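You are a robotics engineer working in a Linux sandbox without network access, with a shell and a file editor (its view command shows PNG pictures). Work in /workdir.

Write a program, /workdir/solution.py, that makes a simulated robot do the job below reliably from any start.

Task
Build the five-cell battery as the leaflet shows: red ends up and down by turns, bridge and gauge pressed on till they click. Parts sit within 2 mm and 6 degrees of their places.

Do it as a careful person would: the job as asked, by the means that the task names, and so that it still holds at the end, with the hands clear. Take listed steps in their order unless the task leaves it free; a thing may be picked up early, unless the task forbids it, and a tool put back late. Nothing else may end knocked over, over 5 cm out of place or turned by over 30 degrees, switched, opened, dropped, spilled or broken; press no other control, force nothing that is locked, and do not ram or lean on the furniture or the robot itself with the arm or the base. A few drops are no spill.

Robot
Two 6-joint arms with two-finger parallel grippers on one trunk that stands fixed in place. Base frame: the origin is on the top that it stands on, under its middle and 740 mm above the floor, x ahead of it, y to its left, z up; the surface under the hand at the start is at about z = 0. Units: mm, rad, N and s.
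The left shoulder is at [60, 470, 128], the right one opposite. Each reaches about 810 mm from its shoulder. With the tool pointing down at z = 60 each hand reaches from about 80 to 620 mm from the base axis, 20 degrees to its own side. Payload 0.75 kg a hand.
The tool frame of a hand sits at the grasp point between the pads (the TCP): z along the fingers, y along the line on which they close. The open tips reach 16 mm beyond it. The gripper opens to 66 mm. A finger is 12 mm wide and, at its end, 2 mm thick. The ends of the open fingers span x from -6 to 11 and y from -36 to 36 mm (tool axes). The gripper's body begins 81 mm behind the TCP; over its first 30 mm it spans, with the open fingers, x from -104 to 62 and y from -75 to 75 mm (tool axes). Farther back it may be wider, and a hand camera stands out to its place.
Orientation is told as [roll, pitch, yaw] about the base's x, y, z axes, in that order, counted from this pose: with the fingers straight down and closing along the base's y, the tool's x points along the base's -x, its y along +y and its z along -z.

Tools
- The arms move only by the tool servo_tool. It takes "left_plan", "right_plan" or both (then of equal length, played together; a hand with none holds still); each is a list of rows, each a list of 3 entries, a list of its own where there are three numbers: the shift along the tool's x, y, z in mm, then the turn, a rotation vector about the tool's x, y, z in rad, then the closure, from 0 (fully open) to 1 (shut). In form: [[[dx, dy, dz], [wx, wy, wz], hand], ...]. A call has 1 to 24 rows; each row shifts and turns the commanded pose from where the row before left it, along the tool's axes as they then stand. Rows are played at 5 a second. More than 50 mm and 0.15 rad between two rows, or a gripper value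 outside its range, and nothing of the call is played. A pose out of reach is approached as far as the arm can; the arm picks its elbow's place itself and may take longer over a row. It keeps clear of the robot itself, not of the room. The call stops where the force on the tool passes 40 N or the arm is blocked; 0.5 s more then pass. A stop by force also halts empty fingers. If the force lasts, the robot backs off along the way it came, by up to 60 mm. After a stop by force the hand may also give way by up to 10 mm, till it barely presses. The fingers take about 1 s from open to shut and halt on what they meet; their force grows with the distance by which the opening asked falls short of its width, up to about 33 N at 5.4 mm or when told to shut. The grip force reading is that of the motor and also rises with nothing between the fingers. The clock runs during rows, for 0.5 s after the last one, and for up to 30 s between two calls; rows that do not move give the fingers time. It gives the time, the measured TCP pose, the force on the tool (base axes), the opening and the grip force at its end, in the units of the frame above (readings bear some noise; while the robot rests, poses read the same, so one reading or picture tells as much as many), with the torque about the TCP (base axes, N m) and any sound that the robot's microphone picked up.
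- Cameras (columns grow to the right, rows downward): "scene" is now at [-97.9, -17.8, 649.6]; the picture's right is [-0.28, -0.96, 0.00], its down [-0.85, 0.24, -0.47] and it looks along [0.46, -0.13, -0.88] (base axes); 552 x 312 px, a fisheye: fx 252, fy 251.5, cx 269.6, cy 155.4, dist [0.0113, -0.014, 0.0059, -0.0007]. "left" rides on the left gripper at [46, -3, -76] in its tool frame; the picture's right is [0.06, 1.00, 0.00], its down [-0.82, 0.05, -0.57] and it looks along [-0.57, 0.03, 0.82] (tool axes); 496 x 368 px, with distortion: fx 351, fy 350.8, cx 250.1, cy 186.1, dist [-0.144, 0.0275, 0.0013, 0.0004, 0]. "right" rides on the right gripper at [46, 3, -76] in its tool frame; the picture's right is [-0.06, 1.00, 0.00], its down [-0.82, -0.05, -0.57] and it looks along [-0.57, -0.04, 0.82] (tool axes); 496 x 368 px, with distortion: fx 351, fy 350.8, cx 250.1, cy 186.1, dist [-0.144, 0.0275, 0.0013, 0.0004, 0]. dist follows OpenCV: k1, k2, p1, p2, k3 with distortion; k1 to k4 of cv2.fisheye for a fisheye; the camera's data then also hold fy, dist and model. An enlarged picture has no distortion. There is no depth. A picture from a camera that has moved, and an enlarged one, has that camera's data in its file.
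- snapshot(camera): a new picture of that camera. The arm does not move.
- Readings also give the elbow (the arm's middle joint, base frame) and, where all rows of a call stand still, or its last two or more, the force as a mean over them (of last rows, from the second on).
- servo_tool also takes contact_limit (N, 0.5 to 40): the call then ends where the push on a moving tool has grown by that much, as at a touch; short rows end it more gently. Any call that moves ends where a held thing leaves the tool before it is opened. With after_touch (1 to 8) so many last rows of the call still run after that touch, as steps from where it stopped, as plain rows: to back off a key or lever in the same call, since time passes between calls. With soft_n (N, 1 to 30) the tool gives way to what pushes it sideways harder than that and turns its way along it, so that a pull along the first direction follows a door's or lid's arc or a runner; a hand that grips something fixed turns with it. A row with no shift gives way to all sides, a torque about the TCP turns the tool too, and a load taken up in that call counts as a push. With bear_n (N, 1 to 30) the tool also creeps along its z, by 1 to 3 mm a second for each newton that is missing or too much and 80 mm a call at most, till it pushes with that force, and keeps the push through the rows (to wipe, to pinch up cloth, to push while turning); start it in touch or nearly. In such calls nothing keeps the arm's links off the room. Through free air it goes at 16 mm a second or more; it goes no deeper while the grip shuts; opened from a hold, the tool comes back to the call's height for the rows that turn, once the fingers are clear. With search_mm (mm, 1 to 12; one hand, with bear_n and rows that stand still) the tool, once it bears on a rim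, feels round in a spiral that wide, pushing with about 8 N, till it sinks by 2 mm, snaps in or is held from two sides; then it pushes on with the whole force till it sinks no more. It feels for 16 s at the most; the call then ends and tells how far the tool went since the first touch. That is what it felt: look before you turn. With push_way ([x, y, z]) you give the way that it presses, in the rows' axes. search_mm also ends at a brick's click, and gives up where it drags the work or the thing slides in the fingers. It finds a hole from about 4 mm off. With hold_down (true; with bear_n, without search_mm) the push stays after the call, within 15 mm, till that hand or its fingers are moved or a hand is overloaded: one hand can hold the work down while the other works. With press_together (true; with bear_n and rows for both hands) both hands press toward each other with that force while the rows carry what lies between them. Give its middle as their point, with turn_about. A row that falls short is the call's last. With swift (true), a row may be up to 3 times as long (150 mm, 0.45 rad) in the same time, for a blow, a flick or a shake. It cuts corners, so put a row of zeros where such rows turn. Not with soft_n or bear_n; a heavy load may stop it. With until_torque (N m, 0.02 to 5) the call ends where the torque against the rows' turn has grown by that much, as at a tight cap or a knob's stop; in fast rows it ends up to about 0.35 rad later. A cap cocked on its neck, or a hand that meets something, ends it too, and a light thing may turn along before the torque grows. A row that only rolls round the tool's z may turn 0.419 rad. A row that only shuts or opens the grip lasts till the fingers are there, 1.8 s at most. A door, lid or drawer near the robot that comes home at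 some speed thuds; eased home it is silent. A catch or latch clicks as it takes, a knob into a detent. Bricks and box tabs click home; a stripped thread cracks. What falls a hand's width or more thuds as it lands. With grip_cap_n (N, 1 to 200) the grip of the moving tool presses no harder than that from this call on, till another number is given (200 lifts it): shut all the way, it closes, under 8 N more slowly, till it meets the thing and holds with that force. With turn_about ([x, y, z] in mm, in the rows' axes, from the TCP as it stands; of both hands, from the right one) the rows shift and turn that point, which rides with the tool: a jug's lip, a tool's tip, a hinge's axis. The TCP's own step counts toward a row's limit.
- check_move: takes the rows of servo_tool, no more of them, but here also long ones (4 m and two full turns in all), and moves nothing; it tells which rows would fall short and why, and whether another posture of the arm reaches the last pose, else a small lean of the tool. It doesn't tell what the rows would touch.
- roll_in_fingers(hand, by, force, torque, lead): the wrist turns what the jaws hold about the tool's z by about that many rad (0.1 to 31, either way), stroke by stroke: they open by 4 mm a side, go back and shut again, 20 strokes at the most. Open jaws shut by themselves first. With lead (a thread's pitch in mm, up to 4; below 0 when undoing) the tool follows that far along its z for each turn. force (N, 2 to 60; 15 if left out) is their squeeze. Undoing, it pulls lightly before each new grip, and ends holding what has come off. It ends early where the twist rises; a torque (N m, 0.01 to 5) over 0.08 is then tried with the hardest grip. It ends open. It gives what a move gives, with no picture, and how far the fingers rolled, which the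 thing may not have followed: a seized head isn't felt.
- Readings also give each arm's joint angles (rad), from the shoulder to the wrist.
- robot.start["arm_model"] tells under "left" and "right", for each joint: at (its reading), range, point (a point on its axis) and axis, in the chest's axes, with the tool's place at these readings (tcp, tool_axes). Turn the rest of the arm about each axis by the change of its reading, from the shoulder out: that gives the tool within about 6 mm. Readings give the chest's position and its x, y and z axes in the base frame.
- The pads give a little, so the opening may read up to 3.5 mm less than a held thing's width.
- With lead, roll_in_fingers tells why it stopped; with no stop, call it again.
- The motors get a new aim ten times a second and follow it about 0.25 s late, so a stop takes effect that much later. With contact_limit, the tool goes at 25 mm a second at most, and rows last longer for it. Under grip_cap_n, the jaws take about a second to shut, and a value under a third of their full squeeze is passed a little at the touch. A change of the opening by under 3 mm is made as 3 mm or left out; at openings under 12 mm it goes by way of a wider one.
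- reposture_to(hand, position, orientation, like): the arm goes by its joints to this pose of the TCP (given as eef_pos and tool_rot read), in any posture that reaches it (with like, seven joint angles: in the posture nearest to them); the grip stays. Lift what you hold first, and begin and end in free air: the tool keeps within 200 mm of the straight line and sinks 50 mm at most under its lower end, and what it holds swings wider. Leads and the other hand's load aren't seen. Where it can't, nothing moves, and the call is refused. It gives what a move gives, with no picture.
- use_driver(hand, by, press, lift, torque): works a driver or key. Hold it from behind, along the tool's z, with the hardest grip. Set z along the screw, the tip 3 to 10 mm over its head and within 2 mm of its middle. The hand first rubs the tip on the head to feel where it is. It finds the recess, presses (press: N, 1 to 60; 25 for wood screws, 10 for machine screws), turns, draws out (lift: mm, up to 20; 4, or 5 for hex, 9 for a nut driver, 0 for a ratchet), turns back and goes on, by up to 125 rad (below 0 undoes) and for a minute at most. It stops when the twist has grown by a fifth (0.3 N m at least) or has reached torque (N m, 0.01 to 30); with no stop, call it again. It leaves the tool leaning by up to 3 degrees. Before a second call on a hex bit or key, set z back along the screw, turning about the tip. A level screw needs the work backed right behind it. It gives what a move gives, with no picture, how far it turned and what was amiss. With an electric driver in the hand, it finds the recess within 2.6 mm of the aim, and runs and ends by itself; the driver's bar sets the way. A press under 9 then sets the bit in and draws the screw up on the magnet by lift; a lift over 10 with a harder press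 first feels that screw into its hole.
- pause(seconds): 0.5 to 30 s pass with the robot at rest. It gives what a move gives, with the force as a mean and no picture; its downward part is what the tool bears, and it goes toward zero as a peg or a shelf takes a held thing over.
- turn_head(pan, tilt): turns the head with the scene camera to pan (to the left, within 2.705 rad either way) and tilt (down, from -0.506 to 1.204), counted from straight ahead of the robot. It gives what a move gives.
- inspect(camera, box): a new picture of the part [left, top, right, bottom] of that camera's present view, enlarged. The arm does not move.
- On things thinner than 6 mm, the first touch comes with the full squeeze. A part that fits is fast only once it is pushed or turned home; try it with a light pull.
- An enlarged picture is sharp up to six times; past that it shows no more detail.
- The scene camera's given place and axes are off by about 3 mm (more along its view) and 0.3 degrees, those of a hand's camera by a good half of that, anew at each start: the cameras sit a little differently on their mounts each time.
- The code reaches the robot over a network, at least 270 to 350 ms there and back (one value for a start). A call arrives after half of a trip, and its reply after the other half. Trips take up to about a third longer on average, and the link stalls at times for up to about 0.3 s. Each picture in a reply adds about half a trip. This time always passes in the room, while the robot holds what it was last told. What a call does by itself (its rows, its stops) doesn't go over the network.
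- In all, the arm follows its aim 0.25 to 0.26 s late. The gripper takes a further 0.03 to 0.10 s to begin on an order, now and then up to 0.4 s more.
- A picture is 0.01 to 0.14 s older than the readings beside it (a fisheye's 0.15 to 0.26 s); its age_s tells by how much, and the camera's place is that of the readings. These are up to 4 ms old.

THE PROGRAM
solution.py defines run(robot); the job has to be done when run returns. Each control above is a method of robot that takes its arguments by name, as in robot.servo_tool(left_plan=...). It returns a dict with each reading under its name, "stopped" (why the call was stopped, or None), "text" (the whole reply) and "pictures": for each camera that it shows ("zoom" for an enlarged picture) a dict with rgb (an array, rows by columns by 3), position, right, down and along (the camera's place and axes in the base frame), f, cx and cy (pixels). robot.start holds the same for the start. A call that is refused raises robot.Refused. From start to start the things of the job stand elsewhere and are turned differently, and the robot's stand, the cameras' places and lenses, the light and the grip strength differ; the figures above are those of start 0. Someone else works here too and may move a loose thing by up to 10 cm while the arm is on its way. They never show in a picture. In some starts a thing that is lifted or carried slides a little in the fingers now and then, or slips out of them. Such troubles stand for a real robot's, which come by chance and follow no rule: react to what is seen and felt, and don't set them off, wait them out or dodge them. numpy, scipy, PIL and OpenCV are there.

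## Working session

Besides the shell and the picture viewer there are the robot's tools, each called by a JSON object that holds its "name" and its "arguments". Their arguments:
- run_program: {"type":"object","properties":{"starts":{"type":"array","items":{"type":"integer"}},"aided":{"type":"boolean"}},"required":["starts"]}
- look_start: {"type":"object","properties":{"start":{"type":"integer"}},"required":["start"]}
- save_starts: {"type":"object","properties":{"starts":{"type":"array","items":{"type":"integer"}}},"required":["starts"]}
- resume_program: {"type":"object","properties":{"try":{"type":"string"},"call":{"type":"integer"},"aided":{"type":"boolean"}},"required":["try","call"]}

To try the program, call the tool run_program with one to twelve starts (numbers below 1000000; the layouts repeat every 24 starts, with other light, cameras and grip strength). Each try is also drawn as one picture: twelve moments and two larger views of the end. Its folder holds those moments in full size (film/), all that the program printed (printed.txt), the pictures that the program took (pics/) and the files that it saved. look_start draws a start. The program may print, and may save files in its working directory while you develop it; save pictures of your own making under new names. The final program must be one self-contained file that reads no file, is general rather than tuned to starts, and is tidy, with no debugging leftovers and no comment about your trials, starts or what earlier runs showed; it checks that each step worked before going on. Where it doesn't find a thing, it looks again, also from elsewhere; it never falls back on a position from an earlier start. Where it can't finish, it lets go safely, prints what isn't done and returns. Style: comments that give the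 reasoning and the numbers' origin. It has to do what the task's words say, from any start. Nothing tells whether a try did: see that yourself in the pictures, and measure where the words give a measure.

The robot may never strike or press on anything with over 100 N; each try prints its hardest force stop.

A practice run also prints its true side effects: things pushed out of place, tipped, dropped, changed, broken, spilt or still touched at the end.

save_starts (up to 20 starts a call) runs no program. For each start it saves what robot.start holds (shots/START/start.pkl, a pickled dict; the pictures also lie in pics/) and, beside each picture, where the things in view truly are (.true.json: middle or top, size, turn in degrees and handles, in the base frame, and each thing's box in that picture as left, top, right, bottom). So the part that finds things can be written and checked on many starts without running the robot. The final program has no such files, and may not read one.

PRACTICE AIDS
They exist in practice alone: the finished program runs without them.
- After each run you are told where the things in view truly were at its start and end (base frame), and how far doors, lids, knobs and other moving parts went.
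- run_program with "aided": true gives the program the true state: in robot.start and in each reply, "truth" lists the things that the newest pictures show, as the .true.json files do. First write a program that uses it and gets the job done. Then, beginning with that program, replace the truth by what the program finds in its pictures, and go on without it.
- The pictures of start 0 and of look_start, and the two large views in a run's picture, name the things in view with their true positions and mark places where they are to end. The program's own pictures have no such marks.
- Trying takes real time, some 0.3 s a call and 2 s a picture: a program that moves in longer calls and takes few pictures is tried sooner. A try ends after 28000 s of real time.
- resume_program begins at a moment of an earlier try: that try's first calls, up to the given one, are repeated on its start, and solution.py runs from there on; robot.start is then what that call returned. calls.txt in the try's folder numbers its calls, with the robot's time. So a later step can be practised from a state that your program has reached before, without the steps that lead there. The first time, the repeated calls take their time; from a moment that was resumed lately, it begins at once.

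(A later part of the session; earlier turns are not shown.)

```bash
cd /workdir; grep -vE "follow n" runs/031_start3/log.txt | awk '{t=$1+0} t>=440 && t<=700' | cut -c1-175
```

```text
451s c313   #99 head holder True m0.92 q0.87 n1 moved [ 0.2  1.  -1.7] [ 0.1 -0.  -0.1] sig [0.3 0.9 1.2]
451s c313   #100 head cell True m0.95 q0.92 n1 moved [14.1 -2.1 17.8] [ 1.9 -0.8 -0.1] sig [1.9 3.3 3. ]
451s c314   #101 hand holder True m0.84 q0.84 n1 moved [0.6 0.4 0.2] [ 0.4 -0.3 -0.2] sig [1.4 1.3 1.2]
451s c314   #102 hand cell True m0.95 q0.91 n1 moved [-0.1  0.3 -0.4] [1.4 0.  0. ] sig [0.9 1.  1.7]
454s c316   #103 head holder True m0.86 q0.83 n3 moved [-5.4  1.6 -1.3] [ 0.1 -0.   1.2] sig [0.6 1.  1.2]
454s c316   #104 head cell False m0.32 q0.22 n61 moved [ 6.6  7.4 12. ] [-14.2  -1.    0.3] sig [1.  0.9 1.4]
454s c317   #105 hand holder True m0.91 q0.91 n1 moved [-0.   0.1  0.1] [ 0.1  0.  -0.1] sig [0.7 0.7 0.8]
454s c317   #106 hand cell False m0.55 q0.63 n54 moved [-1.1  5.2 -5. ] [16.4 -2.6  0.1] sig [0.2 0.9 1. ]
467s c322 NOTE aim [  0.31   0.52 -21.34]
476s c328 NOTE wiggle 13.81
482s c330 NOTE wiggle 13.01
490s c333 NOTE wiggle 10.50
500s c338 NOTE height 3.44 [ 1.88 -1.26 -3.44]
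500s c338 DO release
506s c341 DO verify a cell, red end down, in socket 2 cell@[ 350. -179.   42.] up[ 0.01  0.   -1.  ]
506s c342   #107 head holder True m0.87 q0.86 n4 moved [-6.4 -3.9 -1.4] [0.1 0.  3.7] sig [1.1 1.4 1.2]
506s c342   #108 head cell True m0.88 q0.88 n1 moved [-0.2  0.5 -1. ] [ 0.  -0.1  0.1] sig [0.5 1.  1.2]
506s c342   #109 head cell True m0.65 q0.40 n4 moved [ 1.  -1.4  2. ] [ 0.4  0.4 -0.1] sig [0.4 1.  1.2]
506s c342   #110 head cell True m0.97 q0.95 n1 moved [ 0.4  0.6 -1.1] [-0.3 -0.  -0.1] sig [0.4 1.1 1.2]
506s c342   #111 head cell False m0.23 q0.14 n15 moved [-0.5  0.8 -0.2] [ 0.8 -0.1 -0.1] sig [1.5 1.8 1.9]
506s c343   #112 hand holder True m0.73 q0.73 n39 moved [ 0.1 -0.   0.4] [-0.  -0.1  0. ] sig [0.6 0.6 0.7]
506s c343   #113 hand cell True m0.91 q0.92 n1 moved [ 0.2 -0.2  0.4] [-0.1  0.3  0.1] sig [0.5 0.4 0.7]
506s c343   #114 hand cell False m0.47 q0.39 n8 moved [-0.1 -0.2 -0.3] [ 0.8 -0.1 -0.4] sig [0.5 0.4 0.7]
506s c343   #115 hand cell None m0.00 q0.00 n0 moved [0. 0. 0.] [0. 0. 0.] sig [0.5 0.6 0.7]
506s c343   #116 hand cell False m0.35 q0.47 n29 moved [1.3 3.9 0.1] [-4.2 -1.8 -0.5] sig [1.6 1.5 1.6]
506s c343 NOTE seat error [0. 0. 0. 0. 0. 0.]
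506s c343 TROUBLE A setback: not all is in its place after a cell, red end down, in socket 2.
506s c343 STATE c343 after call 343
506s c343 DO withdraw
518s c346 DO take_stock
518s c347   #117 head leaflet True m0.86 q0.75 n1 moved [-0.7  0.7  3.2] [-0.  0. -0.] sig [3.5 1.7 3.7]
518s c348   #118 head parts board True m0.95 q0.91 n1 moved [ 1.  1. -2.] [-0.1  0.  -0. ] sig [3.1 3.1 1.2]
518s c349   #119 head rack True m0.89 q0.88 n1 moved [ 0.2 -0.4  0.7] [-0.3 -0.1 -0. ] sig [3.  3.1 1.2]
518s c350   #120 head holder True m0.93 q0.88 n1 moved [-0.   1.4 -1.7] [0.2 0.  0. ] sig [3.  3.1 1.1]
518s c351   #121 head bridge True m0.99 q0.99 n1 moved [-0.8 -0.9  1.2] [-0.  0.  0.] sig [3.2 3.2 1.8]
518s c352   #122 head spacer True m0.99 q0.98 n1 moved [1.  1.1 1.6] [ 0. -0.  0.] sig [3.2 3.2 1.7]
518s c353   #123 head cell True m0.98 q0.97 n1 moved [ 0.3 -0.8  0.4] [-0.1 -0.1 -0.2] sig [0.7 1.1 1.1]
518s c354   #124 head cell True m0.89 q0.89 n1 moved [-0.1 -0.2 -0.3] [ 0.  -0.   0.1] sig [0.6 1.1 1.1]
518s c355   #125 head cell True m0.79 q0.72 n6 moved [  1.4 -15.3  19.2] [1.7 2.5 0.7] sig [0.6 1.  1.1]
518s c356   #126 head cell False m0.24 q0.21 n16 moved [  4.5  26.1 -31.6] [3.3 0.4 0.4] sig [1.6 1.8 1.8]
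518s c357   #127 head cell True m0.86 q0.85 n1 moved [ 3.2 -2.4  5.6] [-0.1  0.1  0. ] sig [3.3 3.2 1.8]
518s c358   #128 head gauge True m0.96 q0.98 n1 moved [-0.3 -0.6 -0.9] [-0.  -0.1  0.1] sig [3.1 3.4 1.8]
518s c359   #129 head cell False m0.20 q0.09 n10 moved [ 0.5 -1.8  2.9] [ 0.9 -1.5 -0.3] sig [1.  1.3 1.4]
518s c361   #130 head cell True m0.69 q0.56 n80 moved [ 6.7 36.7 24.4] [16.  -3.8 -0.9] sig [19.5  7.4 19.7]
518s c361 STATE c361 after call 361
518s c361 offsets deg [-0.06  0.38 -0.52  0.55  0.68 -0.37] mount [-0.78 -0.25  1.76]
518s c361 DO carry_out a cell, red end down, in socket 2
518s c382 DO pick cell@[ 386. -188.   12.] up[-0.66  0.74  0.12] cost 15.8 skew 0 w18 at [ -0.  -4. -20.] dir [-0. -1. -0.]
552s c384   #131 hand cell False m0.10 q0.03 n83 moved [3.8 0.9 9.4] [-2.9  4.5  0.4] sig [4.1 2.3 5.5]
552s c387   #132 hand cell True m0.94 q0.90 n1 moved [-0.9  0.1  1. ] [0.3 0.4 0.1] sig [20.  18.4  9.6]
552s c387 TROUBLE A setback: the cell is not where it was.
552s c387 STATE c387 after call 387
552s c387 DO withdraw
573s c390 DO take_stock
573s c391   #133 head leaflet True m0.86 q0.75 n1 moved [-0.7  0.8  3. ] [ 0.  0. -0.] sig [3.5 1.7 3.6]
573s c392   #134 head parts board True m0.95 q0.91 n1 moved [ 1.  1. -2.] [-0.1  0.  -0. ] sig [3.1 3.1 1.1]
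573s c393   #135 head rack True m0.89 q0.88 n1 moved [ 0.1 -0.6  0.8] [-0.4 -0.1 -0. ] sig [3.  3.1 1.1]
573s c394   #136 head holder True m0.95 q0.91 n1 moved [-0.3  1.5 -1.6] [0.2 0.  0.1] sig [3.  3.1 1. ]
573s c395   #137 head bridge True m0.99 q0.99 n1 moved [-0.7 -0.8  1.2] [ 0. -0. -0.] sig [3.2 3.3 1.9]
573s c396   #138 head spacer True m0.99 q0.98 n1 moved [1.  1.1 1.6] [ 0. -0.  0.] sig [3.2 3.2 1.9]
573s c397   #139 head cell True m0.98 q0.96 n1 moved [ 0.3 -0.7  0.4] [-0.2 -0.1 -0.2] sig [0.8 1.2 1. ]
573s c398   #140 head cell True m0.91 q0.85 n1 moved [ 0.1 -0.3  0.1] [-0.  -0.1  0. ] sig [0.7 1.2 1.1]
573s c399   #141 head cell True m0.92 q0.87 n1 moved [ 0.7 -7.8  9.6] [1.4 2.8 0.8] sig [0.8 1.1 1. ]
573s c400   #142 head cell True m0.95 q0.90 n1 moved [0.9 0.9 3.2] [-0.6 -0.6 -0.3] sig [3.9 3.3 2.8]
573s c401   #143 head cell True m0.87 q0.85 n1 moved [ 3.7 -3.2  6.8] [-0.1 -0.1 -0. ] sig [3.3 3.2 2. ]
573s c402   #144 head gauge True m0.96 q0.98 n1 moved [-0.1 -0.6 -0.7] [-0.  -0.1  0. ] sig [3.1 3.4 2. ]
573s c402 STATE c402 after call 402
573s c402 offsets deg [-0.03  0.37 -0.5   0.55  0.68 -0.37] mount [-0.78 -0.27  1.81]
573s c402 DO carry_out a cell, red end down, in socket 2
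573s c402 DO pick cell@[ 351. -178.   60.] up[ 0.19  0.39 -0.9 ] cost 5.4 skew 0 w18 at [ -0.  -0. -16.] dir [-0. -0.  1.]
585s c404   #145 hand cell True m0.81 q0.92 n1 moved [ 0.5  0.4 -0. ] [ 0.1 -0.8 -0.4] sig [3.5 3.7 2.4]
588s c406   #146 hand cell True m0.85 q0.95 n1 moved [-0.   0.5 -0.1] [-0.1 -0.1 -0. ] sig [0.5 0.9 2. ]
595s c410 DO insert a cell, red end down, in socket 2 @[ 345. -171.   38.] up[ 0. -0. -1.]
595s c410 WAY tried 21 gaps [ 2 25 25 25 25 25 25 25 25 25 25 25 25 25 18  7]
609s c413   #147 head holder True m0.90 q0.85 n1 moved [-0.1  0.7 -0.9] [0.1 0.  0.1] sig [0.3 0.8 1. ]
609s c413   #148 head cell True m0.90 q0.82 n1 moved [-3.5 -1.5  5.1] [-0.3  1.  -0.2] sig [2.8 3.7 3.6]
609s c414   #149 hand holder True m0.88 q0.88 n1 moved [ 0.1 -1.2  0.2] [-0.4  0.1 -0.2] sig [2.3 2.2 2.2]
609s c414   #150 hand cell True m0.98 q0.97 n1 moved [-0.2  2.  -2.4] [ 0.1 -0.1  0.1] sig [0.9 1.  1.8]
612s c416   #151 head holder True m0.89 q0.84 n1 moved [-0.4  1.4 -1.6] [0.1 0.  0.1] sig [0.6 0.9 1. ]
612s c416   #152 head cell True m0.95 q0.95 n1 moved [ 3.5 -1.1 -4.6] [-1.2  0.2 -0.4] sig [0.9 0.9 1.4]
612s c417   #153 hand holder True m0.92 q0.92 n1 moved [ 0.1 -0.3 -0.4] [-0.3  0.1 -0.1] sig [0.6 0.5 1. ]
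612s c417   #154 hand cell True m0.95 q0.93 n1 moved [-0.1  1.4 -3.2] [-0.4  0.1  0. ] sig [0.2 0.5 1. ]
625s c425 NOTE aim [  0.57  -0.23 -22.33]
647s c440 NOTE height -0.21 [-0.39  0.91  0.21]
647s c440 DO release
652s c443 DO verify a cell, red end down, in socket 2 cell@[ 346. -170.   38.] up[ 0.  0. -1.]
652s c444   #155 head holder True m0.91 q0.85 n1 moved [-0.4  1.4 -1.6] [0.2 0.  0.1] sig [1.  1.3 1. ]
652s c444   #156 head cell True m0.94 q0.88 n1 moved [ 0.2 -0.2  0.2] [-0.3  0.3  0.1] sig [0.6 1.  1. ]
652s c444   #157 head cell True m0.97 q0.95 n1 moved [-1.8 -1.8  2.6] [-0.5 -0.4  0.2] sig [0.5 1.  1. ]
652s c444   #158 head cell True m0.98 q0.96 n1 moved [ 0.5  0.3 -0.8] [-0.4 -0.  -0.1] sig [0.5 1.  1. ]
652s c444   #159 head cell True m0.93 q0.92 n1 moved [-0.1  0.8 -1.2] [ 0.1 -0.1 -0. ] sig [1.5 1.7 1.8]
652s c445   #160 hand holder True m0.88 q0.88 n1 moved [ 0.4 -0.2 -0.5] [-0.1  0.1  0. ] sig [0.5 0.5 0.8]
652s c445   #161 hand cell True m0.94 q0.94 n1 moved [-0.3 -0.1  1.6] [-0.   0.3  0. ] sig [0.5 0.5 0.8]
652s c445   #162 hand cell True m0.97 q0.95 n1 moved [-1.7  0.5  1.9] [ 0.4 -0.5  0.1] sig [0.4 0.5 0.7]
652s c445   #163 hand cell True m0.96 q0.93 n1 moved [-0.5  0.2  0.6] [0.2 0.2 0.1] sig [0.4 0.5 0.7]
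652s c445   #164 hand cell True m0.91 q0.89 n1 moved [-1.1  0.2 -2.2] [ 0.3 -0.9 -0. ] sig [0.6 1.2 1.4]
652s c445 NOTE seat error [-0.58  0.16 -0.06  0.   -0.01 -0.  ]
652s c445 STATE c445 after call 445
652s c445 offsets deg [ 0.03  0.26 -0.34  0.26  0.54 -0.38] mount [-0.87 -0.17  1.96]
652s c445 DO carry_out a cell, red end down, in socket 4
652s c445 DO pick cell@[320.  35.  38.] up[ 0. -0. -1.] cost 4.5 skew 0 w18 at [ -0.  -1. -16.] dir [-0.   -0.26  0.97]
663s c448   #165 hand cell True m0.84 q0.87 n1 moved [-0.6 -0.9 -0.4] [ 1.9  0.1 -0. ] sig [3.6 3.2 3. ]
665s c450   #166 hand cell True m0.89 q0.91 n1 moved [-0.2 -0.1 -0. ] [ 0.2  0.1 -0. ] sig [0.5 1.1 1.8]
676s c456 DO insert a cell, red end down, in socket 4 @[ 328. -215.   38.] up[ 0. -0. -1.]
676s c456 WAY tried 21 gaps [18 25 25 25 25 25 25 25 25 25 25 25 25 25 25 25 11  6]
683s c458   #167 head holder True m0.91 q0.86 n1 moved [ 0.   1.  -1.4] [0.1 0.  0. ] sig [0.2 0.7 0.9]
683s c458   #168 head cell True m0.98 q0.97 n1 moved [ 2.2 -0.1  2.8] [-1.4 -0.5  0.2] sig [2.  3.6 3. ]
683s c459   #169 hand holder True m0.94 q0.94 n1 moved [ 0.3  0.4 -0.5] [ 0.1 -0.1  0.1] sig [1.7 1.6 1.5]
683s c459   #170 hand cell True m0.97 q0.95 n1 moved [ 0.   2.6 -1.3] [0.5 0.6 0.1] sig [0.9 1.1 1.7]
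686s c461   #171 head holder True m0.90 q0.84 n1 moved [ 0.2  0.2 -0.7] [0.1 0.  0. ] sig [0.5 0.9 0.9]
686s c461   #172 head cell True m0.97 q0.97 n1 moved [-2.3 -0.7 -3.1] [-1.1 -0.3  0.4] sig [0.8 0.9 1.3]
686s c462   #173 hand holder True m0.95 q0.95 n1 moved [0.1 0.3 0.4] [ 0.1  0.  -0. ] sig [0.8 0.5 0.8]
686s c462   #174 hand cell True m0.96 q0.94 n1 moved [-0.   1.2 -1.5] [-0.4  0.1  0. ] sig [0.2 0.6 0.8]
689s c463 NOTE aim [ -0.33   0.45 -21.14]
```

```bash
cd /workdir; awk '{t=$1+0} t>=415 && t<=502' runs/031_start3/log.txt | cut -c1-175; cat dev/shots.py; cd dev; python shots.py 031_start3 100 102 104 106 111 116
```

```text
416s c297     follow n5 at [ 332. -216.  100.] err [-0.5 -0.9 -1.8] dq [-1  0  6  2 -4  2] F [-3.3, -3.3, -0.2] w 25.00
416s c297 DO verify a cell, red end up, in socket 5 cell@[ 316. -250.   38.] up[-0.  0.  1.]
416s c298   #89 head holder True m0.88 q0.79 n1 moved [-0.2  1.  -1.8] [ 0.2 -0.1 -0.2] sig [1.  1.4 1.3]
416s c298   #90 head cell True m0.95 q0.94 n1 moved [ 0.3 -2.7  3.4] [ 0.5 -0.1  0.1] sig [0.6 1.2 1.3]
416s c298   #91 head cell True m0.95 q0.92 n1 moved [-0.2  1.1 -1.4] [-0.1 -0.1  0.1] sig [0.5 1.1 1.3]
416s c298   #92 head cell True m0.98 q0.98 n1 moved [ 0.2  0.6 -1. ] [-0.2 -0.1 -0.1] sig [1.5 1.9 2. ]
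416s c299   #93 hand holder True m0.93 q0.93 n1 moved [ 0.1  0.2 -0.8] [ 0.  -0.  -0.1] sig [0.6 0.7 0.9]
416s c299   #94 hand cell True m0.99 q0.98 n1 moved [ 0.8 -0.   1.6] [ 0.1 -0.6 -0. ] sig [0.3 0.4 0.8]
416s c299   #95 hand cell True m0.92 q0.92 n1 moved [-0.3  0.2  2.1] [-0.1 -0.2  0. ] sig [0.3 0.3 0.7]
416s c299   #96 hand cell True m0.98 q0.97 n1 moved [-1.2  0.3  1.4] [0.  0.8 0. ] sig [0.7 1.1 1.4]
416s c299 NOTE seat error [-0.28  0.23 -0.5  -0.    0.01 -0.  ]
416s c299 STATE c299 after call 299
416s c299 offsets deg [-0.13  0.35 -0.49  0.47  0.65 -0.46] mount [-0.72 -0.17  1.7 ]
416s c299 DO carry_out a cell, red end down, in socket 2
416s c299 DO pick cell@[263.  57.  38.] up[-0.01 -0.01 -1.  ] cost 4.6 skew 0 w18 at [ -0.  -1. -16.] dir [-0.   -0.26  0.97]
423s c300     follow n12 at [260.  47. 112.] err [-1.4  0.1 -3. ] dq [  6   4   2 -12   0   7] F [-0.5, -3.3, 0.5] w 33.80
423s c301   #97 hand cell True m0.87 q0.95 n1 moved [-0.1 -2.  -0.4] [ 2.6  0.3 -0. ] sig [3.3 2.9 2.1]
426s c302     follow n4 at [264.  51.  88.] err [ 2.5 -2.  -1.8] dq [-6  3  0  1  4 -9] F [0.0, 1.2, 0.0] w 33.80
426s c303   #98 hand cell True m0.88 q0.93 n1 moved [-0.2 -0.2  0.3] [ 0.4 -0.1 -0. ] sig [0.6 1.  1.6]
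428s c304     follow n2 at [263.  53.  87.] err [ 1.   0.6 -2.1] dq [-1  6 -4 -1  0  5] F [1.1, 3.1, -0.4] w 33.80
429s c305     follow n2 at [262.  52.  87.] err [ 0.5 -1.  -2.6] dq [-1  6 -4 -3  9  2] F [0.7, 0.9, -1.6] w 33.80
430s c306     follow n2 at [262.  52.  86.] err [ 0.6 -1.  -3.5] dq [-1  5  1 -2  1  1] F [2.8, 4.6, -0.4] w 33.80
433s c307     follow n5 at [264.  57.  75.] err [ 1.  -0.2  3.2] dq [-2 -3 -5  1  7  0] F [-2.7, -4.3, -0.8] w 33.80
434s c308     follow n2 at [264.  58.  73.] err [1.1 0.1 0.8] dq [-2 -4  5  0 -9  0] F [1.9, 1.3, 1.3] w 33.80
438s c310     follow n4 at [265.  59. 105.] err [ 1.   1.4 -0.9] dq [  1  12 -18  -6  13   1] F [-0.1, 0.0, -2.9] w 16.60
438s c310 DO insert a cell, red end down, in socket 2 @[ 346. -184.   38.] up[-0. -0. -1.]
438s c310 WAY tried 40 gaps [20 25 25 25 25 25 25 25 25 25 25 25 25 25 25 25 25 25 25 25  5]
451s c312     follow n26 at [ 350. -180.  133.] err [ 3.9  5.4 16. ] dq [ -1 -25 -15  12 -10  -4] F [1.0, 0.5, 18.2] w 16.90
451s c313   #99 head holder True m0.92 q0.87 n1 moved [ 0.2  1.  -1.7] [ 0.1 -0.  -0.1] sig [0.3 0.9 1.2]
451s c313   #100 head cell True m0.95 q0.92 n1 moved [14.1 -2.1 17.8] [ 1.9 -0.8 -0.1] sig [1.9 3.3 3. ]
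451s c314   #101 hand holder True m0.84 q0.84 n1 moved [0.6 0.4 0.2] [ 0.4 -0.3 -0.2] sig [1.4 1.3 1.2]
451s c314   #102 hand cell True m0.95 q0.91 n1 moved [-0.1  0.3 -0.4] [1.4 0.  0. ] sig [0.9 1.  1.7]
454s c315     follow n5 at [ 343. -191.   89.] err [-3.3 -6.1 -7. ] dq [-3  4 16 -7  6 -1] F [-0.1, -1.5, 9.1] w 16.90
454s c316   #103 head holder True m0.86 q0.83 n3 moved [-5.4  1.6 -1.3] [ 0.1 -0.   1.2] sig [0.6 1.  1.2]
454s c316   #104 head cell False m0.32 q0.22 n61 moved [ 6.6  7.4 12. ] [-14.2  -1.    0.3] sig [1.  0.9 1.4]
454s c317   #105 hand holder True m0.91 q0.91 n1 moved [-0.   0.1  0.1] [ 0.1  0.  -0.1] sig [0.7 0.7 0.8]
454s c317   #106 hand cell False m0.55 q0.63 n54 moved [-1.1  5.2 -5. ] [16.4 -2.6  0.1] sig [0.2 0.9 1. ]
461s c318     follow n3 at [ 346. -187.   82.] err [-3.6 -6.9 -9.8] dq [ -2  10  17 -12   6   4] F [-3.3, -6.0, 4.6] w 16.90
463s c319     follow n3 at [ 348. -181.   88.] err [-1.6 -0.5 -3.9] dq [ 3  8  1 -3  4  5] F [-0.7, -2.7, -1.6] w 16.90
464s c320     follow n2 at [ 348. -180.   89.] err [-1.3  0.  -2.8] dq [ 1  7 -1  3  5  0] F [0.9, 0.0, -1.7] w 16.90
466s c321     follow n2 at [ 349. -180.   90.] err [-0.3 -0.3 -1.3] dq [ 0  3  0  1  2 -2] F [2.3, 1.2, -0.4] w 16.90
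467s c322     follow n2 at [ 349. -181.   91.] err [-0.  -0.4 -0.9] dq [ 1  1  2 -4 -2  0] F [1.9, 0.9, -2.2] w 16.90
467s c322 NOTE aim [  0.31   0.52 -21.34]
469s c323     follow n2 at [ 347. -180.   88.] err [-2.3 -0.3 -2.1] dq [ 1 -3 12  8 -9 -6] F [0.8, 0.1, 1.0] w 16.90
470s c324     follow n2 at [ 348. -181.   86.] err [-1.2 -0.4 -1.5] dq [ 1  1  3  1  1 -2] F [-2.1, -1.8, 0.1] w 16.90
472s c325     follow n2 at [ 349. -180.   85.] err [-0.6  0.   0.3] dq [ 1 -3  3 -1 -3  0] F [-0.6, -0.7, 2.5] w 16.90
473s c326     follow n2 at [ 349. -180.   85.] err [-0.5  0.1  1.3] dq [-1 -4  1  5  1 -6] F [-2.6, -2.8, 2.6] w 16.90
475s c327     follow n2 at [ 349. -180.   84.] err [-0.  -0.   1.6] dq [ 1 -6  2 -2 -3 -4] F [-2.5, -1.4, 5.6] w 16.90
476s c328     follow n2 at [ 349. -180.   83.] err [-0.1 -0.   2.4] dq [ 0 -7  1  0  1  1] F [-3.0, -4.2, 6.3] w 16.90
476s c328 NOTE wiggle 13.81
481s c329     follow n18 at [ 348. -180.   83.] err [-1.2  0.3  2.3] dq [ 1 -7  2  4  2 -1] F [-0.3, -0.2, 0.5] w 16.90
482s c330     follow n2 at [ 348. -180.   83.] err [-0.8  0.4  2.8] dq [ 2 -8  1 -1  1  3] F [-2.0, -2.4, 5.1] w 16.90
482s c330 NOTE wiggle 13.01
487s c331     follow n18 at [ 348. -180.   81.] err [-1.  -0.2  1.4] dq [ 0 -8  7  3 -5  0] F [0.0, -0.7, 1.3] w 16.90
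488s c332     follow n2 at [ 349. -180.   80.] err [-0.5 -0.1  1.9] dq [ 0 -7  3  1 -1 -4] F [-1.8, -2.4, 5.4] w 16.90
490s c333     follow n2 at [ 349. -180.   80.] err [-0.2 -0.   2.7] dq [-1 -7  0  3  3 -8] F [-2.4, -2.9, 4.8] w 16.90
490s c333 NOTE wiggle 10.50
494s c334     follow n18 at [ 350. -180.   76.] err [ 0.3  0.1 -0.8] dq [ 2  1  1 -6 -5  6] F [3.3, 0.7, -0.2] w 16.90
496s c335     follow n2 at [ 350. -180.   75.] err [ 0.3 -0.1  0.2] dq [-1 -3  5  1 -9  0] F [1.9, 0.5, 2.3] w 16.90
497s c336     follow n2 at [ 350. -180.   75.] err [ 0.4 -0.1  1.6] dq [ 0 -5  2 -2 -3 -2] F [-0.3, 0.8, 0.0] w 16.90
499s c337     follow n2 at [ 350. -180.   74.] err [0.7 0.1 1.8] dq [-2 -4  0  3 -2 -1] F [1.3, -1.1, 3.2] w 16.90
500s c338     follow n2 at [ 351. -180.   73.] err [1.4 0.3 2. ] dq [ 1 -5  0 -9 -6  3] F [1.3, -0.6, 7.9] w 16.90
500s c338 NOTE height 3.44 [ 1.88 -1.26 -3.44]
500s c338 DO release
502s c339     follow n2 at [ 351. -180.   73.] err [0.  0.  0.1] dq [0 0 0 0 0 0] F [3.2, 1.8, 3.0] w 16.90
from dev import *
OLD=[LEAFLET,BOARD,RACK,HOLDER,BRIDGE,SPACER,CARD,GAUGE,CELL]
def KD(k): return OLD[k] if isinstance(k,int) else [x for x in KINDS if x.name==k][0]
def shot_picture(s):
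    d=dict(f=s['f'],cx=s['centre'][0],cy=s['centre'][1],rgb=cv2.imdecode(s['png'],1),right=[1,0,0],down=[0,1,0],along=[0,0,1],position=[0,0,0])
    p=Picture(d,s['white'],s['pitch']); p.hidden=s['hidden']; return p
def shot_bodies(s,fit=True):
    b=[(KD(k),p) for k,p in s['bodies']]
    if fit and s['fit'] is not None: b[0]=(b[0][0],s['fit'])
    return b
def shots_of(run): return pickle.load(open(glob.glob(f'/workdir/runs/{run}*/shots.pkl')[0],'rb'))
if __name__=='__main__':
    S=shots_of(sys.argv[1]); ims=[]; idx=[]
    for a in sys.argv[2:]:
        if '-' in a: lo,hi=a.split('-'); idx+=range(int(lo),min(int(hi)+1,len(S)))
        else: idx.append(int(a))
    for i in idx:
        s=S[i]; b=shot_bodies(s); im=overlay(shot_picture(s),b,[0],text=f"{i} {s['phase']} {b[0][0].name} {s['v']} m{s['m']:.2f}")
        if im.shape[0]>400: im=cv2.resize(im,(400,400),interpolation=cv2.INTER_AREA)
        ims.append(im)
    sheet(ims,3)
```

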